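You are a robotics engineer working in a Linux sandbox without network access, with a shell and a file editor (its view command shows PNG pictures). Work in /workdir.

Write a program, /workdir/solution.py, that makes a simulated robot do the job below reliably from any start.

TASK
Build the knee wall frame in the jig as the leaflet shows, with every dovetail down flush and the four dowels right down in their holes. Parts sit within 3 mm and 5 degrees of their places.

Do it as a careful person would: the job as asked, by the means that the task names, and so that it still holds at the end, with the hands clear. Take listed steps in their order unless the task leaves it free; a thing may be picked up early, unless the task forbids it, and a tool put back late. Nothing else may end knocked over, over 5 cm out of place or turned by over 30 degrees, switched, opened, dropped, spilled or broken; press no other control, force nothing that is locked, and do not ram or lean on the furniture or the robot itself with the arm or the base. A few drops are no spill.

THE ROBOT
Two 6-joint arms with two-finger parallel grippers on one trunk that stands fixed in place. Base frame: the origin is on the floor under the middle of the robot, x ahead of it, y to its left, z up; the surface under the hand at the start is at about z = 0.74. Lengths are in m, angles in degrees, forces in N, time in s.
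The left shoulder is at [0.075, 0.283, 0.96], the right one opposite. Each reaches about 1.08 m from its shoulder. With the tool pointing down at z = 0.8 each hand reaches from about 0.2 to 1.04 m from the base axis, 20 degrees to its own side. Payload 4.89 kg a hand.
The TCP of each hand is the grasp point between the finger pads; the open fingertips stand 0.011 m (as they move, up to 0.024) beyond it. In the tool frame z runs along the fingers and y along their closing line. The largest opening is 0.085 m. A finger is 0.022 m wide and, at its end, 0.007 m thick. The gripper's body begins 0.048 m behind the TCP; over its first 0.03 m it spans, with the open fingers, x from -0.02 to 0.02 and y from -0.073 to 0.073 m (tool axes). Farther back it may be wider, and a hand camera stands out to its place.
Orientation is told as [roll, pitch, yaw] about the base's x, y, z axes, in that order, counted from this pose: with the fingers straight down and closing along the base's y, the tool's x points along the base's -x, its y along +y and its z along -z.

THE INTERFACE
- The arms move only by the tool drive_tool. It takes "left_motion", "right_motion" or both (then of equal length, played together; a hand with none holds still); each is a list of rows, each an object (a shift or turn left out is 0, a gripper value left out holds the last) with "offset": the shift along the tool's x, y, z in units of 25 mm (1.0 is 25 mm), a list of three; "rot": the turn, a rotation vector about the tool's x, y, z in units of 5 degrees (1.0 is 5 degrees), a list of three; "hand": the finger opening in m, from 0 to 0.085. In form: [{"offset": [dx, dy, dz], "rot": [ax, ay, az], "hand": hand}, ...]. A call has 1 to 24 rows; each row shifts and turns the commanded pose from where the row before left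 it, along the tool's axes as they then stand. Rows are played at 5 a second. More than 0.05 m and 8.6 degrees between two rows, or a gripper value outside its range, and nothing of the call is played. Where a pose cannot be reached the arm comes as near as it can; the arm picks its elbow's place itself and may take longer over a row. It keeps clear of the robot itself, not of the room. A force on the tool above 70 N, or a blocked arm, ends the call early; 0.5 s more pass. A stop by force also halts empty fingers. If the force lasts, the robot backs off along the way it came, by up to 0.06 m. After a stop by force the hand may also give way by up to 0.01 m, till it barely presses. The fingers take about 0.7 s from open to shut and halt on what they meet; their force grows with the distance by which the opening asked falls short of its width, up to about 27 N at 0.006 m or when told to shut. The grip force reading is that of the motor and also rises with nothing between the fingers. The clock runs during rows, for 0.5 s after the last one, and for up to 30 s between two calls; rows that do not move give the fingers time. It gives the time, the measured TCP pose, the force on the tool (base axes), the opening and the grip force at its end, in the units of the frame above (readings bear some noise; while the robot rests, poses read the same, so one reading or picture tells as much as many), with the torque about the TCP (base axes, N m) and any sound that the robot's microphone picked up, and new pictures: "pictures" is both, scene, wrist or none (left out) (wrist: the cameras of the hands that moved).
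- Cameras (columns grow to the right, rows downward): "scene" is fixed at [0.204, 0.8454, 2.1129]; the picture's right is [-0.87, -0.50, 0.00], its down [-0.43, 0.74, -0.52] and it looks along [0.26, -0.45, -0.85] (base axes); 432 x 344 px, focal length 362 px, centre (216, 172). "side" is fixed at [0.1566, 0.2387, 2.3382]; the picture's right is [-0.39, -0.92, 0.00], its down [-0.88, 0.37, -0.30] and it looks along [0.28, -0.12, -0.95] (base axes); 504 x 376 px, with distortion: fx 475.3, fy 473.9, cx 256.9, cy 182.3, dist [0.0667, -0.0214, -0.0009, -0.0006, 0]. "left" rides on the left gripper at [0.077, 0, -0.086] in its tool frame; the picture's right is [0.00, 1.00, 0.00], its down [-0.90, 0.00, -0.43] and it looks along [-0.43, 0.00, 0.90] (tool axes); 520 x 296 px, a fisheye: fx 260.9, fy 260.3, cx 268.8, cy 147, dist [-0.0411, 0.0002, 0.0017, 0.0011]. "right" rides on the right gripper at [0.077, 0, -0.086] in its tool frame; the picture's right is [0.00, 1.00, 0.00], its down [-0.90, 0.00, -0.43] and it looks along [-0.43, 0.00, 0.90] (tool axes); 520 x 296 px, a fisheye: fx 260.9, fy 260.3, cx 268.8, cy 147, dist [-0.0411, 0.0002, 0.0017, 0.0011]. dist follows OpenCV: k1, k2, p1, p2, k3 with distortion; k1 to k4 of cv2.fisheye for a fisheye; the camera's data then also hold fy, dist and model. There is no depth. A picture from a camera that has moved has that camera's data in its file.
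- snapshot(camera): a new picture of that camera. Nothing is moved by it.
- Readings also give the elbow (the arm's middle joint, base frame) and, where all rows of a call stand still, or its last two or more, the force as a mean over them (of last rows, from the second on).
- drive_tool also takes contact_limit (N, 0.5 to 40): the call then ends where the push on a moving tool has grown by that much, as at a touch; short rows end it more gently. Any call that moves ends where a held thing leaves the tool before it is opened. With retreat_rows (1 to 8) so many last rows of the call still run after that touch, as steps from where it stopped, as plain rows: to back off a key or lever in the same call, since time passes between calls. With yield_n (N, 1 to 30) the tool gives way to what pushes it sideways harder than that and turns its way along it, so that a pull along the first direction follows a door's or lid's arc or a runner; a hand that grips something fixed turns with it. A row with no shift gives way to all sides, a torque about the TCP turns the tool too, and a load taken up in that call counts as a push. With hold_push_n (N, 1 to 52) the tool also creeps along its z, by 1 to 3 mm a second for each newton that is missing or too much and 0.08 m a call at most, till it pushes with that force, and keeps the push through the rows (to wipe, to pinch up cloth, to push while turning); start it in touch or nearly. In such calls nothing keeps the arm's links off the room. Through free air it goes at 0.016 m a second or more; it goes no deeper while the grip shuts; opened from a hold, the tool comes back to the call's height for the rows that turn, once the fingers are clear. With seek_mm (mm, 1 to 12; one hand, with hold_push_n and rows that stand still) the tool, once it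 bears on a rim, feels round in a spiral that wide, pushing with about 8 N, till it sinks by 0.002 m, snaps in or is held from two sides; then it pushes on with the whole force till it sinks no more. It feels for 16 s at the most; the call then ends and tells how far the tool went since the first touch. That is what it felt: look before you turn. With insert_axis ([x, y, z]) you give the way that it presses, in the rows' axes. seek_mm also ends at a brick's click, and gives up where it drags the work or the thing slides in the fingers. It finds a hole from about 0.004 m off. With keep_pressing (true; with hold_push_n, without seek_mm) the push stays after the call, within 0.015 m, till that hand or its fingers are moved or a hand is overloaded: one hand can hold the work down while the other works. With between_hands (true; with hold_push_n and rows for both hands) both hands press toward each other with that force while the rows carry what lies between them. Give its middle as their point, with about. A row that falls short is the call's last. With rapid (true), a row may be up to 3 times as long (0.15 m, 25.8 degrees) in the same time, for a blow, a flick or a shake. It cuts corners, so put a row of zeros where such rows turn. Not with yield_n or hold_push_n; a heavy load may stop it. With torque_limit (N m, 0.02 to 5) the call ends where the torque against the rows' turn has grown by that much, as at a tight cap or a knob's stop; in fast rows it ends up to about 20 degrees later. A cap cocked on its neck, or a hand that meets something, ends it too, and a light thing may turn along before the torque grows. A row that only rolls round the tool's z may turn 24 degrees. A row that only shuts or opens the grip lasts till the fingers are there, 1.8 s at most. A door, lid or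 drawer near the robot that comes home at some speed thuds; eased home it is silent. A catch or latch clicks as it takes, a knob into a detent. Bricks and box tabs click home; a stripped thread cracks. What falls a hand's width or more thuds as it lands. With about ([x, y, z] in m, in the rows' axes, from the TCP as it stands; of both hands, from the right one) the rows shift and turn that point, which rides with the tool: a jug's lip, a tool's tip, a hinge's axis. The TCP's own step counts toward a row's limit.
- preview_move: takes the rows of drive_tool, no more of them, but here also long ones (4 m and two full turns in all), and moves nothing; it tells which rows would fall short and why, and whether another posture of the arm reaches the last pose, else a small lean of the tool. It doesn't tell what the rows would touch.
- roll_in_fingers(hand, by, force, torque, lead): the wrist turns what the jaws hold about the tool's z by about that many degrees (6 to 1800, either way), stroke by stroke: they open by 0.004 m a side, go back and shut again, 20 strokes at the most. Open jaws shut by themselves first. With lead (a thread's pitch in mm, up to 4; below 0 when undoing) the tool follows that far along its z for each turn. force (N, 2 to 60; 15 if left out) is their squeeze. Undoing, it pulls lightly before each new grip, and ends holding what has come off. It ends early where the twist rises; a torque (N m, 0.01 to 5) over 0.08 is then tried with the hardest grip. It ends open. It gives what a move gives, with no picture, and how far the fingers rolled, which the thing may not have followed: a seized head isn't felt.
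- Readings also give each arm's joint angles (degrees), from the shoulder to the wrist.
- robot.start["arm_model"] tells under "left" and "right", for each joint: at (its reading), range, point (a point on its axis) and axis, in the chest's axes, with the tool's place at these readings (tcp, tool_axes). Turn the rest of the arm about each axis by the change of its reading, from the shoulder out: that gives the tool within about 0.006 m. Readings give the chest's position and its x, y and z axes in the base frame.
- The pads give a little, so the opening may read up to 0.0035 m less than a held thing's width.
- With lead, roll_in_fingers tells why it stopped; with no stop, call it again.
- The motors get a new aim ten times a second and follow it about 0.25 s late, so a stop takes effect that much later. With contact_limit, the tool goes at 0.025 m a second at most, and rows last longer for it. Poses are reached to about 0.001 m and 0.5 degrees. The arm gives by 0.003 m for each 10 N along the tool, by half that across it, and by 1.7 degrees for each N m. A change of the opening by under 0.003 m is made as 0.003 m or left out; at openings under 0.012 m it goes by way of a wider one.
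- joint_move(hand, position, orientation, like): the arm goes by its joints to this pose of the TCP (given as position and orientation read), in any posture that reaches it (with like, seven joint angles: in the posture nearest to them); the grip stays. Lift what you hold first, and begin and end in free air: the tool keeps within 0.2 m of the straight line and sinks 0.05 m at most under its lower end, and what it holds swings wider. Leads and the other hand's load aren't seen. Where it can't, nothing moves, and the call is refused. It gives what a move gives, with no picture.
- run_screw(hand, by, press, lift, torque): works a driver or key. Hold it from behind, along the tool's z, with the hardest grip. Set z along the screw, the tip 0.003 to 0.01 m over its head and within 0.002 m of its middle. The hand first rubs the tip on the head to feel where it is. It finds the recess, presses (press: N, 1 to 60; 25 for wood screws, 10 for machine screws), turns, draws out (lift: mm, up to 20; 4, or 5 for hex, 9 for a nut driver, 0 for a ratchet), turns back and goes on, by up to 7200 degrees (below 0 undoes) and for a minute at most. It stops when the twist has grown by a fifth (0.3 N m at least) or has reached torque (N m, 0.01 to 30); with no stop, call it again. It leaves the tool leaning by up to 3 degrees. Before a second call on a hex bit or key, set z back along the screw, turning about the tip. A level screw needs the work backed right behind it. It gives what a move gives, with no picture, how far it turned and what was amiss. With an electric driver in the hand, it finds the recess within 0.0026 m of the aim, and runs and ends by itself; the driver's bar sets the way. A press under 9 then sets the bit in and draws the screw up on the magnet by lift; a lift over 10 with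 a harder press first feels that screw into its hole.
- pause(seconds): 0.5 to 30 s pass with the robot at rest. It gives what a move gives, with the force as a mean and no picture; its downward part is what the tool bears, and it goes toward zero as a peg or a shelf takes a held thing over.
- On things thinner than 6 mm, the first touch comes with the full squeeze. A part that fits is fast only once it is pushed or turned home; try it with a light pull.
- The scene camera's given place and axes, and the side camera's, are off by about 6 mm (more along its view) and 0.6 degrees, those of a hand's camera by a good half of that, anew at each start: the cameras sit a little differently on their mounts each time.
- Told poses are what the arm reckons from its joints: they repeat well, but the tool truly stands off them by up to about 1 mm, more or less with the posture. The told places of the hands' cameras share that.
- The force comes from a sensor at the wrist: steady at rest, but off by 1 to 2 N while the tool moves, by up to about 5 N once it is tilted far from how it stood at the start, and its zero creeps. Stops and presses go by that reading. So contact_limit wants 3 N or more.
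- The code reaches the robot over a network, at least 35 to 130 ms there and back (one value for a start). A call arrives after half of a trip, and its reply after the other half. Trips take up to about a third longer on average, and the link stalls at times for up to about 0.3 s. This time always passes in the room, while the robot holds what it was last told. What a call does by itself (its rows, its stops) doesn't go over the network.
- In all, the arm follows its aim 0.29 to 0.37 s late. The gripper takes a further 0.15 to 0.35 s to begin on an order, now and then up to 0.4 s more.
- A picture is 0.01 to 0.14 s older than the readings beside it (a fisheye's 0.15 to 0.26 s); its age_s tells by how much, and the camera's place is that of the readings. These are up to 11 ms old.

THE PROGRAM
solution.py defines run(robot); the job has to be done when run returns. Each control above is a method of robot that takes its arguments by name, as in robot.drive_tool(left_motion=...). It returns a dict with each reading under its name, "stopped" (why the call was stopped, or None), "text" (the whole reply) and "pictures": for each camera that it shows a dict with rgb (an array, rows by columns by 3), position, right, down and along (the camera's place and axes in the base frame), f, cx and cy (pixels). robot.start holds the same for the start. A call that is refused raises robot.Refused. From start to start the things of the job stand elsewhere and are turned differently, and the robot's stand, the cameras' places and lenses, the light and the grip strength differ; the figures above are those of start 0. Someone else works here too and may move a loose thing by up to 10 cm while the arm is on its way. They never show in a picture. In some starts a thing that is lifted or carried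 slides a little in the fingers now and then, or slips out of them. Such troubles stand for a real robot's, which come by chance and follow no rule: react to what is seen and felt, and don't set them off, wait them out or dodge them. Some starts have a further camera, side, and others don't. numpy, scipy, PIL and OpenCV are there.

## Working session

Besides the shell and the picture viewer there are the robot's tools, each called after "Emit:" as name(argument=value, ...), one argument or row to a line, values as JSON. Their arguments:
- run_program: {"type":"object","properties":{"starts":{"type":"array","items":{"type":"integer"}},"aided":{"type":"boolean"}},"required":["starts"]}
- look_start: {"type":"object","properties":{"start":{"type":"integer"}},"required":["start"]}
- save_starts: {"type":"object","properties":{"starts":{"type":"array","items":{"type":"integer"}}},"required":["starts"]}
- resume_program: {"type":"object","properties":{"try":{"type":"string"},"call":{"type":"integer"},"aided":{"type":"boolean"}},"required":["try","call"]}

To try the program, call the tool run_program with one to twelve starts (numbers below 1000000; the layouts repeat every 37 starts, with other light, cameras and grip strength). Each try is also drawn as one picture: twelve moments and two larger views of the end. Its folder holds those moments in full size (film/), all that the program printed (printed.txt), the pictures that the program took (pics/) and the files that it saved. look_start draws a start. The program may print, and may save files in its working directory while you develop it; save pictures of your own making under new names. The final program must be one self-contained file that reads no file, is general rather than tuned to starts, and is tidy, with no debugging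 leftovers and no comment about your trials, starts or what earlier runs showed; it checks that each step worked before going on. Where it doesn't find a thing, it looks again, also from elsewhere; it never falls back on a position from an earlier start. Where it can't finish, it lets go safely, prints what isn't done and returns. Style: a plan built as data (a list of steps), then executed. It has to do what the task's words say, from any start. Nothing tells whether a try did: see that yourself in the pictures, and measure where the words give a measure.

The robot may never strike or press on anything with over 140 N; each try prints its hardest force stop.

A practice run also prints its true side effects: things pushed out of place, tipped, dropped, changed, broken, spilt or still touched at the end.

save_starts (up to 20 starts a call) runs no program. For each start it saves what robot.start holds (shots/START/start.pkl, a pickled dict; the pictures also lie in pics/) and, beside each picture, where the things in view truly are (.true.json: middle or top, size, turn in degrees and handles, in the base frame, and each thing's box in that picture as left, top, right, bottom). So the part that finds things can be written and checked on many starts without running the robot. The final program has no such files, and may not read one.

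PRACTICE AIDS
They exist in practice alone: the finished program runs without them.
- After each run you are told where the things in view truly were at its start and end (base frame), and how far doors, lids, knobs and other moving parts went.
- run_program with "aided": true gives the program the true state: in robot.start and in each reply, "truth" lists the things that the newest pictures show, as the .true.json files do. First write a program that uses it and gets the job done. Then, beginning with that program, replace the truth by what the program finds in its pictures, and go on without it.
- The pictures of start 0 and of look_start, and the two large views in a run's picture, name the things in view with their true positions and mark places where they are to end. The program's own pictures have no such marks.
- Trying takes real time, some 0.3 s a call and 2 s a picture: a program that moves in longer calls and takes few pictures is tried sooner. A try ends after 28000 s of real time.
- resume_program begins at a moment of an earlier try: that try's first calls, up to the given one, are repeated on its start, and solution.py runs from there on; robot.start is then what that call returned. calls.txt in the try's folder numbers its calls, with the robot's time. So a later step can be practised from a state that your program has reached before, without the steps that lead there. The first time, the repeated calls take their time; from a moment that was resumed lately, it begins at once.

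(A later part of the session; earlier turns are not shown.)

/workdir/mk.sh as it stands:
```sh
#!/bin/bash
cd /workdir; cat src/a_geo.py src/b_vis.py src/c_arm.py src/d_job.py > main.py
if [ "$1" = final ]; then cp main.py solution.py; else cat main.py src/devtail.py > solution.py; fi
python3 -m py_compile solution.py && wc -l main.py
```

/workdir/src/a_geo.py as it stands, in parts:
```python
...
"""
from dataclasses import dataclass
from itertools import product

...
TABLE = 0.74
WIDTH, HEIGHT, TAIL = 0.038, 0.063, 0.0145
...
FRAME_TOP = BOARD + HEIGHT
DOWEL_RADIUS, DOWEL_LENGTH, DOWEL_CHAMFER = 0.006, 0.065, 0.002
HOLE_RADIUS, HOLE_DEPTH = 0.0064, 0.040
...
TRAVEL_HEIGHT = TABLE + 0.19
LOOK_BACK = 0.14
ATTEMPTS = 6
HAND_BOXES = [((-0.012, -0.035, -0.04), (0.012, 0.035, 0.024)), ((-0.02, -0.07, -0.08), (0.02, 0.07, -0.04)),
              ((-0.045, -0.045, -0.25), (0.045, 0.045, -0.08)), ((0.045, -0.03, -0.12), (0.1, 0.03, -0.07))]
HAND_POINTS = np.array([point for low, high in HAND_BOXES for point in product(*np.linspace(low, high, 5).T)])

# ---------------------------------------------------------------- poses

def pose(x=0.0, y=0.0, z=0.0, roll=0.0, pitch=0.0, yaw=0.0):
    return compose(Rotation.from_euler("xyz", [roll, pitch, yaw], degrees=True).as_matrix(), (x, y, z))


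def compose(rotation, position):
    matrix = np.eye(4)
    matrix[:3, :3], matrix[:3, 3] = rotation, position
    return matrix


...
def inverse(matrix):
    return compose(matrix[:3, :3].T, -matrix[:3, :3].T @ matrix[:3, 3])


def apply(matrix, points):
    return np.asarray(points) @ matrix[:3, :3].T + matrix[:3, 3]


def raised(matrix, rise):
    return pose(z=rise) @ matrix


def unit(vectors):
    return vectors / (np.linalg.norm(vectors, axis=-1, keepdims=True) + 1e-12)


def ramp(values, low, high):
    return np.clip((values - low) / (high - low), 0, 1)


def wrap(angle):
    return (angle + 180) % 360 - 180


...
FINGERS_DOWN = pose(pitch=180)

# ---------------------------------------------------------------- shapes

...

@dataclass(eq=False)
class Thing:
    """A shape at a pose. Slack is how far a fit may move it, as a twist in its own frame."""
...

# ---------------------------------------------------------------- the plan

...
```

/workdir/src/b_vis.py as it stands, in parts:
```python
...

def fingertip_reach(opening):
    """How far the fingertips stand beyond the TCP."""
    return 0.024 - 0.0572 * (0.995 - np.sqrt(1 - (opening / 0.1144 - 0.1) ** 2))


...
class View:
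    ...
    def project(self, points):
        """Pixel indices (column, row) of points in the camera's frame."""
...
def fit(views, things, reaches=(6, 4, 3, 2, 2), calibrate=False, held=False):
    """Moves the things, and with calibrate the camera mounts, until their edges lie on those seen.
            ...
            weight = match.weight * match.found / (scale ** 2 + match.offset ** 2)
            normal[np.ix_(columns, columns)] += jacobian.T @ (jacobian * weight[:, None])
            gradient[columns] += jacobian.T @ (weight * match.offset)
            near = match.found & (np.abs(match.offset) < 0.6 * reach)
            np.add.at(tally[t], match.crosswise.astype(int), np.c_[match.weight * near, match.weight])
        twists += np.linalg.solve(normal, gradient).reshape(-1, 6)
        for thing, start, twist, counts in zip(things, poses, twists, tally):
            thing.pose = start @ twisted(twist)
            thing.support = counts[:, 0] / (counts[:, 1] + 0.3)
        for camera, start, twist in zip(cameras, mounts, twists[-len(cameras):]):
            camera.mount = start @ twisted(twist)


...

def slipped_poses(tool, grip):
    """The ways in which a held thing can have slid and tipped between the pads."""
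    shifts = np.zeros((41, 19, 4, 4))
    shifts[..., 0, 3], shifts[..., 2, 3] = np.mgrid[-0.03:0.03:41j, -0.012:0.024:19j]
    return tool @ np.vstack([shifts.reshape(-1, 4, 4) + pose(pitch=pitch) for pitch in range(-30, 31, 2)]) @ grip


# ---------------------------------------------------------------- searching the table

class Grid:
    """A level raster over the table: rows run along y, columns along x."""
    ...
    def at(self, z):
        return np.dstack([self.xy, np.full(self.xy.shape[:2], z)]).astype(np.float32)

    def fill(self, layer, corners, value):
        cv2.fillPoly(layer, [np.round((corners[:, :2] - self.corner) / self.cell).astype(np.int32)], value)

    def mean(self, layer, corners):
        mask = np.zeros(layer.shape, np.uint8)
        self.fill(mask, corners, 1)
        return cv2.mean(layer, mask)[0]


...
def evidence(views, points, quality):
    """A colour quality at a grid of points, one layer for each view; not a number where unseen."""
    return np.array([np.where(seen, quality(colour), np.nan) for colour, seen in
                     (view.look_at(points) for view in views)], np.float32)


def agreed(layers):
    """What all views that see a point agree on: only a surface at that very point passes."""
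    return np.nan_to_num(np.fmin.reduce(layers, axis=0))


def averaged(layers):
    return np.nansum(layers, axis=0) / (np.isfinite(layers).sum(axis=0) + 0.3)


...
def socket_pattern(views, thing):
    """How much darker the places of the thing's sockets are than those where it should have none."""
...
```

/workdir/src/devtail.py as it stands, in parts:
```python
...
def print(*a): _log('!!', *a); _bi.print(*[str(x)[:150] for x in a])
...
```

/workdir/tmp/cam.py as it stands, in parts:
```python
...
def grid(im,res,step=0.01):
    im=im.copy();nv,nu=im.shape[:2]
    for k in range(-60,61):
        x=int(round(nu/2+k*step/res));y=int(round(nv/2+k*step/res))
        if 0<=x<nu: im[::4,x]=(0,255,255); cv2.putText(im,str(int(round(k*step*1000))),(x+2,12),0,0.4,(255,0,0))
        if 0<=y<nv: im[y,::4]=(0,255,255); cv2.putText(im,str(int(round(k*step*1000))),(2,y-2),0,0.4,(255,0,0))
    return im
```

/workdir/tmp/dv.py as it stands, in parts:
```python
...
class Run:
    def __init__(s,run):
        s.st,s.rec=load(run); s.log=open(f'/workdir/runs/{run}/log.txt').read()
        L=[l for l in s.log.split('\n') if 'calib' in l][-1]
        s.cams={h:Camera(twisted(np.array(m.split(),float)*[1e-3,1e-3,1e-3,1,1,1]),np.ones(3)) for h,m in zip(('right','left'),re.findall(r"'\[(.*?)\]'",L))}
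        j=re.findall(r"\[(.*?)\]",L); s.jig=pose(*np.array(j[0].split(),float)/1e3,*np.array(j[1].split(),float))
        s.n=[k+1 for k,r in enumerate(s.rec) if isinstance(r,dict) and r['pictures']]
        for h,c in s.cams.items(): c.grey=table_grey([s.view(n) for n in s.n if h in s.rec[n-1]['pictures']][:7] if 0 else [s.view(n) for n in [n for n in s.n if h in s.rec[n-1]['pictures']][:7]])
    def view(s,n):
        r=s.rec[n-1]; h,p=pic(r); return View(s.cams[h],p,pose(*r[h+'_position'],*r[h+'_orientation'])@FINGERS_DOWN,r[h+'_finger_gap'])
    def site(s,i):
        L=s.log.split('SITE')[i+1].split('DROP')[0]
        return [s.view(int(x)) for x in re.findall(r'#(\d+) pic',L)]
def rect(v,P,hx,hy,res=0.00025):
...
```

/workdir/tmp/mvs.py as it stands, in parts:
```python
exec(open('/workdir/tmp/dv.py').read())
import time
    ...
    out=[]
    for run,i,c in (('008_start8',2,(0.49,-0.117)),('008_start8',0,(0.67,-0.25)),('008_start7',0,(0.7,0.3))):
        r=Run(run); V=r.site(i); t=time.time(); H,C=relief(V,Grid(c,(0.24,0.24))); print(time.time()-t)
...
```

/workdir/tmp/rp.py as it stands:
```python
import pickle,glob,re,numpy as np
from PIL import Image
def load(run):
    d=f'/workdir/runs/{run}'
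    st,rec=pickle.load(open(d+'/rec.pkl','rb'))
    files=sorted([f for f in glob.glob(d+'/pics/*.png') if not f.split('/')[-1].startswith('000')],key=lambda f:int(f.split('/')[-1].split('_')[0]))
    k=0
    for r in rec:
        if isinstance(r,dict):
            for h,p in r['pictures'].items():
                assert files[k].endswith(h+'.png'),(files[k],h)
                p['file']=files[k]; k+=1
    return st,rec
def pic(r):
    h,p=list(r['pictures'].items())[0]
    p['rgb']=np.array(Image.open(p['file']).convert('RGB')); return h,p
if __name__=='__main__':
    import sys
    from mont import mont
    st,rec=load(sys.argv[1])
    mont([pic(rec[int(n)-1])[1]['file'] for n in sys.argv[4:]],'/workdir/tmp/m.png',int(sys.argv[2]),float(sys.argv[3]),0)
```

View /workdir/tmp/m.png

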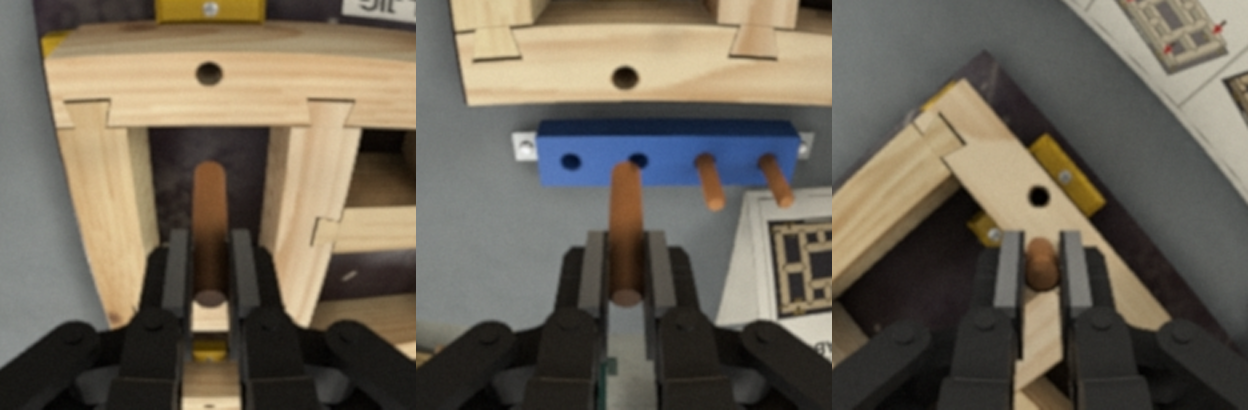

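```bash
cd /workdir && mkdir -p old && cp src/*.py old/ && python3 - <<'E'
s=open('src/a_geo.py').read()
a=s.index('HAND_BOXES'); b=s.index('\n\n# ---------------------------------------------------------------- poses')
s=s[:a]+s[b:]
s=s.replace('''from dataclasses import dataclass
from itertools''','''from collections import Counter
from dataclasses import dataclass
from itertools''')
s=s.replace('''LOOK_BACK = 0.14
ATTEMPTS = 6
''','''LOOK_BACK = 0.14
ROLL_ANGLE = 64
ATTEMPTS = 10
''')
a=s.index('# ---------------------------------------------------------------- shapes'); b=s.index('# ---------------------------------------------------------------- the plan')
new='''# ---------------------------------------------------------------- room for the hand

def box(low, high, frame=np.eye(4)):
    """A box as the pose of its middle and its half sizes."""
    return frame @ pose(*np.add(low, high) / 2), np.subtract(high, low) / 2


def box_points(low, high, spacing):
    counts = np.ceil(np.subtract(high, low) / spacing).astype(int) + 1
    return np.array(list(product(*map(np.linspace, low, high, counts))))


def fingertip_reach(opening):
    """How far the fingertips stand beyond the TCP."""
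    return 0.024 - 0.0572 * (0.995 - np.sqrt(1 - (opening / 0.1144 - 0.1) ** 2))


FINGER_SECTIONS = [(0, 0.007, 0.011), (0.006, 0.0125, 0.012), (0.009, 0.014, 0.012), (0.018, 0.014, 0.012),
                   (0.028, 0.014, 0.012), (0.037, 0.014, 0.012), (0.041, 0.0195, 0.013), (0.047, 0.031, 0.014)]
PALM_POINTS = np.vstack([box_points((-0.018, -0.07, -0.078), (0.018, 0.07, -0.048), 0.02),
                         box_points((-0.04, -0.04, -0.25), (0.04, 0.04, -0.08), 0.04),
                         box_points((0.045, -0.03, -0.12), (0.1, 0.03, -0.07), 0.03)])


def hand_points(opening):
    """Points all over the hand and its camera, in the tool's frame."""
    tip = fingertip_reach(opening)
    fingers = [(k * half_width, side * (opening / 2 + share * thickness), tip - back)
               for (back, thickness, half_width), k, side, share
               in product(FINGER_SECTIONS, (-1, 0, 1), (1, -1), (0, 0.5, 1))]
    return np.vstack([fingers, PALM_POINTS])


class Obstacles:
    """The boxes that some things fill."""

    def __init__(self, things):
        boxes = [(inverse(thing.pose @ middle), half) for thing in things for middle, half in thing.shape.boxes]
        self.frames, self.halves = map(np.array, zip(*boxes))

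    def distances(self, points):
        """How far each point is from the nearest box; below zero inside one."""
        local = points @ self.frames[:, :3, :3].mT + self.frames[:, None, :3, 3]
        return (np.abs(local) - self.halves[:, None]).max(axis=2).min(axis=0)

    def room(self, tool, points):
        """The least gap between points that ride with the tool and the boxes or the table."""
        points = apply(tool, points)
        return min(self.distances(points).min(), points[:, 2].min() - TABLE)


# ---------------------------------------------------------------- shapes

@dataclass
class Edges:
    """Points on a thing's edges as one camera sees them, in the thing's own frame."""
    points: np.ndarray
    along: np.ndarray
    outward: np.ndarray
    weight: np.ndarray
    crosswise: np.ndarray


@dataclass(eq=False)
class Hold:
    """A way to take a thing: the tool's pose in the thing's frame, and the carried shape's in the tool's."""
    cost: float
    tool: np.ndarray
    grip: np.ndarray
    opening: float
    margin: float


def trace(corners, spacing=0.003):
    """Points and directions along a closed outline that runs anticlockwise round the material."""
    points, along = [], []
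    for start, end in zip(corners, np.roll(corners, -1, axis=0)):
        length = np.linalg.norm(end - start)
        count = max(1, int((length - 0.003) / spacing))
        margin = min(0.0015 / length, 0.4)
        share = margin + (np.arange(count) + 0.5) / count * (1 - 2 * margin)
        points.append(start + share[:, None] * (end - start))
        along.append(np.tile((end - start) / length, (count, 1)))
    points, along = (np.pad(np.vstack(rows), ((0, 0), (0, 1))) for rows in (points, along))
    return points, along, np.cross(along, [0, 0, 1])


class Bar:
    """A timber as it lies, known by the outline of its upper face."""
    colour, contrast, push = (1, 0, 0), 0.10, 11

    def __init__(self, name, body, length, width, height, outline):
        self.name, self.body, self.length, self.width, self.height = name, body, length, width, height
        self.carried, self.boxes = self, [box((-length / 2, -width / 2, -height), (length / 2, width / 2, 0))]
        self.points, self.along, self.outward = trace(np.array(outline))
        self.crosswise = np.abs(self.points[:, 1]) < width / 2 - 1e-4

    def edges(self, eye):
        """Where a side shows beyond the outline the edge is weaker and counts less."""
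        sight = eye - self.points
        side_angle = self.height * np.sum(sight * self.outward, axis=1) / np.sum(sight ** 2, axis=1)
        weight = np.select([side_angle < 0.003, side_angle < 0.014], [1.0, 0.05], 0.4)
        return Edges(self.points, self.along, self.outward, weight, self.crosswise)

    def holds_at(self, shifts):
        """Leaning the hand gains reach. Narrow or shallow holds are for where other things are close."""
        styles = [(0, 0.012, 0.011, 0.003), (25, 0.012, 0.005, 0.001), (40, 0, 0.005, 0.0005), (120, 0, 0.005, -0.004)]
        leans = [(tilt, roll) for tilt in range(-20, 51, 10) for roll in (0, 10, -10, 18, -18)]
        holds = []
        for (cost, depth, play, margin), shift, (tilt, roll) in product(styles, shifts, leans):
            if abs(shift) < self.body / 2 - 0.01 and not (roll and (cost or shift != shifts[0])):
                tool = pose(shift, 0, -depth * np.cos(np.radians(tilt)) ** 2, pitch=tilt) @ FINGERS_DOWN
                cost += abs(tilt) + 6 * abs(roll) + 1000 * abs(shift)
                holds += [Hold(cost, turned @ pose(roll=roll), inverse(turned), self.width + play, margin)
                          for turned in (tool, pose(yaw=180) @ tool)]
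        return holds


class Timber(Bar):
    """An upright member of the frame; sockets are given as (place along it, side)."""

    def __init__(self, name, body, sockets=(), tails=True):
        self.sockets, self.tails = sockets, tails
        outline = np.vstack([self._half(body / 2, 1), -self._half(body / 2, -1)])
        super().__init__(name, body, body + 2 * TAIL * tails, WIDTH, HEIGHT, outline)
        self.symmetries = (0,) if sockets else (0, 180)
        self.holds = self.holds_at((0, 0.012, -0.012, 0.025, -0.025, 0.045, -0.045))
        self.on_side, self.upside_down = Toppled(self, HEIGHT, WIDTH), Toppled(self, WIDTH, HEIGHT)

    def _half(self, end, side):
        face, floor = WIDTH / 2, WIDTH / 2 - 0.0153
        corners = [(end, face)]
        for x in sorted((x * side for x, s in self.sockets if s == side), reverse=True):
            corners += [(x + 0.0087, face), (x + 0.0127, floor), (x - 0.0127, floor), (x - 0.0087, face)]
        corners.append((-end, face))
        if self.tails:
            corners += [(-end, 0.008), (-end - TAIL, 0.012), (-end - TAIL, -0.012), (-end, -0.008)]
        return np.array(corners)


class Toppled(Bar):
    """A timber that lies upside down, or on its side with its top toward +y."""
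    symmetries = (0,)

    def __init__(self, timber, width, height):
        self.timber, end, face = timber, timber.body / 2, width / 2
        foot = end - 0.0025 * timber.tails
        if width > height and timber.tails:
            half = [(foot, -face), (end, 0.018 - face), (end, face - 0.04), (end + TAIL, face - 0.037), (end + TAIL, face)]
        else:
            half = [(foot, -face), (foot, face)]
        super().__init__(timber.name, timber.body, timber.length, width, height, half + [(-x, y) for x, y in half[::-1]])
        self.points[np.abs(self.points[:, 0]) > end + 1e-4, 2] = -0.008
        self.shifts = (0.024, -0.024, 0.045, -0.045) if timber.sockets else (0, 0.012, -0.012, 0.025, -0.025)
        self.holds = self.holds_at(self.shifts)


class Jig:
    """The board with its twelve chamfered stops and the rack; the origin is the middle of the frame's top."""
    colour, contrast = (1, 0, -1), 0.15
    stops = [(a * x, b * y, wide, long) for a in (1, -1) for b in (1, -1) for x, y, wide, long in
             [(0.2106, 0.160, 0.02, 0.06), (0.1514, 0.161, 0.02, 0.036), (0.181, 0.2507, 0.032, 0.02)]]
    profile = np.array([(0.0, -0.063), (0.0, -0.049), (0.0035, -0.041)])

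    def __init__(self):
        square = np.array([(1, 1), (-1, 1), (-1, -1), (1, -1)]) / 2
        self.outlines = [square * (wide, long) + (x, y) for x, y, wide, long in self.stops]
        self.points, self.along, self.outward = map(np.vstack, zip(*map(trace, self.outlines)))
        self.boxes = [box((*outline[2], -0.075), (*outline[0], -0.041)) for outline in self.outlines]
        self.boxes += [box((-0.229, -0.27, -0.1), (0.229, 0.27, -0.063)), box((0.25, -0.225, -0.1), (0.29, -0.035, -0.043))]

    def edges(self, eye):
        rings = np.array([self.points - inset * self.outward + (0, 0, z) for inset, z in self.profile])
        sight = rings - eye
        outermost = np.argmax(np.sum(sight * self.outward, axis=2) / -sight[..., 2], axis=0)
        points = rings[outermost, np.arange(len(outermost))]
        return Edges(points, self.along, self.outward, np.where(outermost, 1.0, 0.1), self.along[:, 0] != 0)


class Dowel:
    """A standing dowel, known by its silhouette between two depths below its top."""
    name, colour, contrast, push = "dowel", None, 0.08, 9
    length = width = 2 * DOWEL_RADIUS
    height, opening = DOWEL_LENGTH, 0.028
    symmetries = range(0, 360, 20)
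    boxes = [box((-DOWEL_RADIUS, -DOWEL_RADIUS, -DOWEL_LENGTH), (DOWEL_RADIUS, DOWEL_RADIUS, 0))]

    def __init__(self, covered, exposed, carried=None):
        self.covered, self.exposed, self.carried = covered, exposed, carried or self
        self.holds = [self._hold(tilt, turn) for tilt, turn in product(range(-20, 51, 10), self.symmetries)]

    def _hold(self, tilt, turn):
        """So shallow that the fingertips clear the frame when the dowel is right down."""
        depth = 0.0225 - 0.010 * np.cos(np.radians(tilt)) - 0.011 * abs(np.sin(np.radians(tilt)))
        tool = pose(z=-depth, pitch=tilt) @ FINGERS_DOWN @ pose(z=-0.014)
        return Hold(abs(tilt), pose(yaw=turn) @ tool, inverse(tool), self.opening, 0.001)

    def edges(self, eye):
        toward = np.arctan2(eye[1], eye[0])
        depth = np.arange(self.covered + 0.004, self.exposed - 0.003, 0.002)
        graze = np.arccos(DOWEL_RADIUS / max(np.hypot(eye[0], eye[1]), DOWEL_RADIUS))
        arc = np.linspace(-1, 1, 9)
        runs = [(toward + graze + 0 * depth, depth, False), (toward - graze + 0 * depth, depth, False)]
        if not self.covered:
            runs.append((toward + np.pi * (eye[2] > 0) + arc, 0 * arc + DOWEL_CHAMFER, True))
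        if self.exposed >= DOWEL_LENGTH:
            runs.append((toward + np.pi * (eye[2] < -DOWEL_LENGTH) + arc, 0 * arc + DOWEL_LENGTH - DOWEL_CHAMFER, True))
        angle, depth = (np.concatenate([run[k] for run in runs]) for k in (0, 1))
        end = np.concatenate([np.full(len(run[0]), run[2]) for run in runs])
        radial = np.c_[np.cos(angle), np.sin(angle), 0 * angle]
        along = np.where(end[:, None], np.cross([0, 0, 1], radial), [0, 0, 1])
        return Edges(radial * DOWEL_RADIUS - np.outer(depth, [0, 0, 1]), along, radial, np.where(end, 1, 0.3), end)


class Hole:
    """The mouth of a dowel hole."""
    colour, contrast = (-1, 0, 0), 0.15

    def edges(self, eye):
        angle = np.linspace(0, 2 * np.pi, 24, endpoint=False)
        radial = np.c_[np.cos(angle), np.sin(angle), 0 * angle]
        return Edges(radial * HOLE_RADIUS, np.cross([0, 0, 1], radial), radial, np.ones(24), np.arange(24) % 2 > 0)


class Leaflet:
    """The front of the leaflet, an A3 tent card; the origin is the middle of its lower edge."""
    colour, contrast = (0, 0, 1), 0.08
    half_width, slope = 0.21, np.array([0.097, 0, 0.28])
    boxes = [box((-0.005, -0.215, -0.1), (0.2, 0.215, 0.3), pose(pitch=19.1))]

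    def edges(self, eye):
        runs = [((0, -self.half_width, 0.005), (0, 2 * self.half_width, 0), (-1, 0, 0))]
        runs += [((0, side * self.half_width, 0), 0.7 * self.slope, (0, side, 0)) for side in (1, -1)]
        share = np.linspace(0.05, 0.95, 20)
        points = np.vstack([start + np.outer(share, run) for start, run, _ in runs])
        along, outward = (np.repeat([run[k] for run in runs], len(share), axis=0) for k in (1, 2))
        return Edges(points, unit(along), outward, np.ones(len(points)), outward[:, 1] != 0)


PLATE = Timber("wall plate", 0.480, [(x, 1) for x in (-0.221, -0.101, 0, 0.101, 0.221)], tails=False)
END_STUD = Timber("end stud", 0.323, [(0, 1)])
JAMB_STUD = Timber("jamb stud", 0.323, [(0, 1), (-0.088, -1), (0.088, -1)])
HATCH_RAIL = Timber("hatch rail", 0.163, [(0, 1)])
NOGGING = Timber("nogging", 0.081)
JACK_STUD = Timber("jack stud", 0.054)
DOWEL = Dowel(0.03, DOWEL_LENGTH)
RACKED_DOWEL, SET_DOWEL = Dowel(0, 0.038, DOWEL), Dowel(0, DOWEL_LENGTH - HOLE_DEPTH, DOWEL)
JIG, HOLE, LEAFLET = Jig(), Hole(), Leaflet()

ON_THE_TABLE = (0.02, 0.02, 1e-5, 0.01, 0.01, 10)
ANY_WAY = (0.004, 0.004, 0.002, 2, 1, 3)


@dataclass(eq=False)
class Thing:
    """A shape at a pose. Slack is how far a fit may move it, as a twist in its own frame."""
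    shape: object
    pose: np.ndarray
    slack: tuple = ON_THE_TABLE
    support: tuple = (0.0, 0.0)


def outline_points(shape, spacing=0.04):
    """Points all over a part, in its own frame."""
    return box_points((-shape.length / 2, -shape.width / 2, -shape.height), (shape.length / 2, shape.width / 2, 0), spacing)


'''
s=s[:a]+new+s[b:]
open('src/a_geo.py','w').write(s)

s=open('src/b_vis.py').read()
a=s.index('def fingertip_reach'); b=s.index('@dataclass(eq=False)\nclass Camera')
s=s[:a]+s[b:]
s=s.replace("thing.support = counts[:, 0] / (counts[:, 1] + 0.3)","thing.support = (counts[:, 0] + 0.15) / (counts[:, 1] + 0.3)")
a=s.index('def slipped_poses'); b=s.index('# ---------------------------------------------------------------- searching the table')
s=s[:a]+'''def slid_poses(held):
    """The ways in which a held thing can have slid down between the pads."""
    return [raised(held.pose, -drop) for drop in np.arange(-0.002, 0.016, 0.0005)]


def tipped_poses(tool, grip):
    """The ways in which a held thing can have both shifted and tipped between the pads."""
    shifts = np.zeros((41, 19, 4, 4))
    shifts[..., 0, 3], shifts[..., 2, 3] = np.mgrid[-0.03:0.03:41j, -0.012:0.024:19j]
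    return tool @ np.vstack([shifts.reshape(-1, 4, 4) + pose(pitch=pitch) for pitch in range(-30, 31, 2)]) @ grip


'''+s[b:]
s+='''

# ---------------------------------------------------------------- searching for what has fallen

def relief(views, grid):
    """Points on wooden surfaces, each at the height at which the views agree best on the grain."""
    def features(view):
        image = view.image
        light = np.log(image.mean(axis=2) + 0.1)
        grain = cv2.GaussianBlur(light, (0, 0), 0.7) - cv2.GaussianBlur(light, (0, 0), 3)
        grain /= np.sqrt(cv2.GaussianBlur(grain ** 2, (0, 0), 3) + 1e-4)
        wood = ramp((image[..., 0] - image[..., 2]) / (image[..., 0] + 0.1), 0.08, 0.16) * ramp(image[..., 0], 0.45, 0.7)
        return np.dstack([grain, wood, light, view.clear]).astype(np.float32)

    images, heights, scores = [features(view) for view in views], np.arange(TABLE + 0.02, TABLE + 0.17, 0.002), []
    for z in heights:
        pixels = [view.project(apply(inverse(view.pose).astype(np.float32), grid.at(z))) for view in views]
        samples = np.array([cv2.remap(image, where, None, cv2.INTER_LINEAR) for image, where in zip(images, pixels)])
        grain, wood, light, clear = np.moveaxis(samples, -1, 0)
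        seen = (clear > 0.99).astype(np.float32)
        count, own = seen.sum(axis=0), (seen * grain ** 2).sum(axis=0)
        pairs = np.maximum(count - 1, 1)
        alike = cv2.blur(((seen * grain).sum(axis=0) ** 2 - own) / pairs, (7, 7)) / (cv2.blur(own, (7, 7)) + 0.3)
        spread = np.sqrt((seen * (light - (seen * light).sum(axis=0) / (pairs + 1)) ** 2).sum(axis=0) / pairs)
        scores.append((alike - cv2.blur(spread, (3, 3))) * ((seen * (1 - wood)).sum(axis=0) < 0.7) * (count >= 3))
    return np.dstack([grid.xy, heights[np.argmax(scores, axis=0)]]), np.max(scores, axis=0) > 0.4


def main_plane(points):
    """The pose of the plane, facing up, on which most of the points lie, and those points in it."""
    triples = points[np.random.default_rng(0).integers(len(points), size=(300, 3))]
    normals = unit(np.cross(triples[:, 1] - triples[:, 0], triples[:, 2] - triples[:, 0]))
    close = np.abs(normals @ points.T - np.sum(normals * triples[:, 0], axis=1)[:, None]) < 0.002
    near = close[np.argmax(close.sum(axis=1) * (np.abs(normals[:, 2]) > 0.6))]
    for _ in range(3):
        middle = points[near].mean(axis=0)
        along, _, normal = np.linalg.svd(points[near] - middle, full_matrices=False)[2]
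        near = np.abs((points - middle) @ normal) < 0.0025
    normal = normal * np.sign(normal[2])
    plane = compose(np.c_[along, np.cross(normal, along), normal], middle)
    return plane, apply(inverse(plane), points[near])


def cover_with(points, shapes, cell):
    """For each shape, the poses in the points' plane at which its upper face covers them best."""
    placings = []
    turns = np.arange(-4, 4.1, 1) if np.ptp(points[:, 0]) > 0.17 else np.arange(0, 180, 3)
    for shape in shapes:
        size = tuple(2 * round(side / cell / 2 - 0.5) + 1 for side in (shape.body, shape.width))
        options = []
        for turn in turns:
            cells = apply(pose(yaw=-turn), points)[:, :2] / cell
            corner = cells.min(axis=0) - size
            layer = np.zeros((np.ptp(cells, axis=0) + 2 * np.array(size)).astype(int)[::-1], np.float32)
            np.add.at(layer, tuple(np.round(cells - corner).astype(int).T[::-1]), 1)
            inside = cv2.GaussianBlur(cv2.boxFilter(layer, -1, size, normalize=False), (0, 0), 1.5)
            _, count, _, place = cv2.minMaxLoc(inside)
            options.append((count / (np.prod(size) + len(points) - count), turn, *(place + corner) * cell))
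        best = max(options)
        across = [option for option in options if abs(wrap(2 * (option[1] - best[1]))) > 120]
        placings += [(score, shape, pose(yaw=turn) @ pose(x, y)) for score, turn, x, y in [best, max(across or [best])]]
    return placings


def top_side_pattern(views, thing):
    """For a timber on its side: how much more its +y side than its -y side looks like its top."""
    timber, scores = thing.shape.timber, []
    for side in (1, -1):
        if timber.tails:
            patch = product((-1, 1), (0.007, 0.01), (0.016, 0.021, 0.026))
            points = [[(end * (timber.body / 2 + x), side * y, -0.008) for end, x, y in patch]]
            scores.append(agreed(evidence(views, apply(thing.pose, points).astype(np.float32), woodiness)).mean())
            continue
        facing = [view for view in views if side * apply(inverse(thing.pose), view.pose[:3, 3])[1] > 0.07]
        rows = [(side * HEIGHT / 2, -0.008), (side * HEIGHT / 2, -0.03), (side * 0.02, 0)]
        points = [[(x + dx, y, z) for (x, _), dx in product(timber.sockets[1:4], (-0.025, 0, 0.025))] for y, z in rows]
        light = averaged(evidence(facing or views, apply(thing.pose, points).astype(np.float32), lambda c: c[..., 0]))
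        light = light.reshape(3, -1, 3)
        scores.append(np.max(np.mean(1 - light[..., 1] / (light[..., ::2].mean(axis=2) + 0.05), axis=1)))
    return scores[0] - scores[1]


def identify(views, plane, placings):
    """Of the timbers that could lie at these places, the one that the edges bear out best."""
    best, found = max(score for score, _, _ in placings), []
    for score, shape, place in placings:
        if score < max(0.8 * best, 0.3):
            continue
        for turn in (0, 180):
            thing = Thing(shape, plane @ place @ pose(yaw=turn), ANY_WAY)
            fit(views, [thing], (5, 4, 3, 2, 2))
            if isinstance(shape, Timber):
                pattern = 0.1 + 0.2 * np.clip(socket_pattern(views, thing), -0.5, 0.5) * bool(shape.sockets)
            else:
                pattern = 0.2 * top_side_pattern(views, thing) if shape is shape.timber.on_side else 0
            if min(thing.support) > 0.4:
                found.append((np.sum(thing.support) + score + pattern, thing))
    return max(found, key=lambda entry: entry[0])[1] if found else None


def find_strays(views, grid, wanted, known):
    """Timbers of the wanted shapes that lie any way, and the middles of wood that could not be made out."""
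    points, sure = relief(views, grid)
    sure[sure] = Obstacles(known).distances(points[sure]) > 0.004
    strays, unknown, wanted = [], [], list(wanted)
    while wanted:
        solid = cv2.morphologyEx(sure.astype(np.uint8), cv2.MORPH_OPEN, np.ones((3, 3)))
        _, labels = cv2.connectedComponents(cv2.dilate(solid, np.ones((5, 5))))
        sizes = np.bincount(labels[solid > 0], minlength=1)
        if sizes.max() < 200:
            break
        heap = (labels == sizes.argmax()) & (solid > 0)
        plane, face = main_plane(points[heap])
        shapes = [shape for timber in dict.fromkeys(wanted) for shape in (timber, timber.on_side, timber.upside_down)]
        stray = identify(views, plane, cover_with(face, shapes, grid.cell))
        if stray:
            sure[sure] = Obstacles([stray]).distances(points[sure]) > 0.006
            wanted.remove(getattr(stray.shape, "timber", stray.shape))
            strays.append(stray)
        if not stray or sure[heap].mean() > 0.8:
            sure &= ~heap
            unknown.append(plane[:3, 3])
    return strays, unknown
'''
open('src/b_vis.py','w').write(s)
E
./mk.sh; cat > tmp/s1.py <<'E'
exec(open('/workdir/tmp/dv.py').read())
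import time
def P(m): return np.round(m[:3,3],4).tolist(), np.round(Rotation.from_matrix(m[:3,:3]).as_euler('xyz',degrees=True),1).tolist()
NM={'wall':PLATE,'end ':END_STUD,'jamb':JAMB_STUD,'hatc':HATCH_RAIL,'dove':NOGGING,'jack':JACK_STUD}
for run,i in (('008_start7',0),('008_start8',0),('008_start8',1),('008_start8',2),('008_start11',0),('008_start10',0),('008_start9',0)):
    try: r=Run(run); V=r.site(i)
    except Exception as e: print(run,e); continue
    L=r.log.split('SITE')[i+1]; site=np.array(re.findall(r'\[(.*?)\]',L)[0].split(),float)/1e3
    n=[int(x) for x in re.findall(r'#(\d+) pic',L.split('DROP')[0])]
    T={(t['name'],tuple(t['centre'])):t for k in n for t in r.rec[k-1]['truth'] if 'dowel' not in t['name']}
    known=[Thing(JIG,r.jig)]; wanted=[]
    for t in T.values():
        sh=NM[t['name'][:4]]
        if t['tilt']<5 and t['centre'][2]>0.78: known.append(Thing(sh,pose(*t['centre'][:2],FRAME_TOP,yaw=t['yaw'])))
        elif np.abs(np.subtract(t['centre'],site)[:2]).max()<0.3: wanted.append(sh); print('  truth',t['name'],t['centre'],t['yaw'],t['tilt'])
    t0=time.time(); S,U=find_strays(V,Grid(site[:2],(0.3,0.3)),wanted,known)
    print(run,i,len(V),round(time.time()-t0,1),np.round(U,2).tolist())
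    for s in S: print('     ',s.shape.name,type(s.shape).__name__,s.shape.width,np.round(apply(s.pose,(0,0,-s.shape.height/2)),4),P(s.pose)[1],np.round(s.support,2))
E
python3 tmp/s1.py
```

```text
1275 main.py
  truth jack stud [0.656, 0.397, 0.759] 57.0 90
008_start7 0 7 7.1 [[0.55, 0.02, 0.81]]
      jack stud Toppled 0.063 [0.6557 0.3964 0.7585] [0.0, -0.5, 57.4] [0.94 0.89]
  truth dovetailed nogging [0.663, -0.324, 0.759] -40.0 90
008_start8 0 7 6.4 [[0.56, 0.11, 0.83]]
      nogging Toppled 0.063 [ 0.663  -0.3239  0.7588] [0.9, 0.2, 139.7] [0.98 0.92]
  truth hatch rail [0.736, -0.462, 0.772] 146.0 0
  truth dovetailed nogging [0.663, -0.324, 0.759] -40.0 90
  truth jack stud [0.486, -0.517, 0.771] 1.0 0
008_start8 1 7 8.6 [[0.49, -0.52, 0.8], [0.54, -0.14, 0.79], [0.63, -0.2, 0.8], [0.71, -0.11, 0.82], [0.57, -0.17, 0.82]]
      hatch rail Timber 0.038 [ 0.7361 -0.4619  0.7716] [0.6, -0.0, -34.0] [1. 1.]
      nogging Toppled 0.063 [ 0.6627 -0.3244  0.7584] [1.5, -0.2, 139.7] [0.99 0.93]
  truth dovetailed nogging [0.663, -0.324, 0.759] -40.0 90
  truth jack stud [0.496, -0.167, 0.834] 12.0 90
008_start8 2 6 6.3 [[0.78, -0.01, 0.83], [0.61, 0.12, 0.8], [0.76, 0.1, 0.78], [0.69, 0.02, 0.82], [0.55, 0.18, 0.8], [0.28, -0.4, 0.81]]
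      jack stud Toppled 0.063 [ 0.4964 -0.1666  0.8337] [1.9, -0.4, 11.9] [0.94 0.71]
  truth hatch rail [0.633, -0.58, 0.772] 23.0 0
  truth dovetailed nogging [0.728, -0.344, 0.759] -39.0 90
008_start11 0 7 8.1 [[0.58, -0.15, 0.81]]
      hatch rail Timber 0.038 [ 0.6332 -0.579   0.7721] [0.5, 0.1, -156.9] [1. 1.]
      nogging Toppled 0.063 [ 0.7277 -0.3437  0.7594] [1.5, 0.4, -39.0] [0.99 0.93]
  truth wall plate [0.619, -0.349, 0.772] 1.0 0
  truth end stud [0.495, -0.414, 0.772] 4.0 0
  truth jamb stud [0.532, -0.51, 0.772] 0.0 0
  truth hatch rail [0.681, -0.628, 0.772] 23.0 0
  truth dovetailed nogging [0.796, -0.47, 0.771] 178.0 0
  truth jack stud [0.527, -0.641, 0.771] -62.0 0
008_start10 0 7 11.8 [[0.69, -0.61, 0.8], [0.52, -0.62, 0.8]]
      wall plate Timber 0.038 [ 0.6191 -0.349   0.7719] [-0.2, -0.0, 1.4] [1. 1.]
      jamb stud Timber 0.038 [ 0.5323 -0.51    0.7713] [0.1, 0.1, 0.3] [1. 1.]
      end stud Timber 0.038 [ 0.4955 -0.4137  0.7718] [0.0, -0.1, -175.5] [1. 1.]
      nogging Timber 0.038 [ 0.7962 -0.4696  0.7716] [-0.1, -0.1, -1.6] [0.98 1.  ]
008_start9 list index out of range
```

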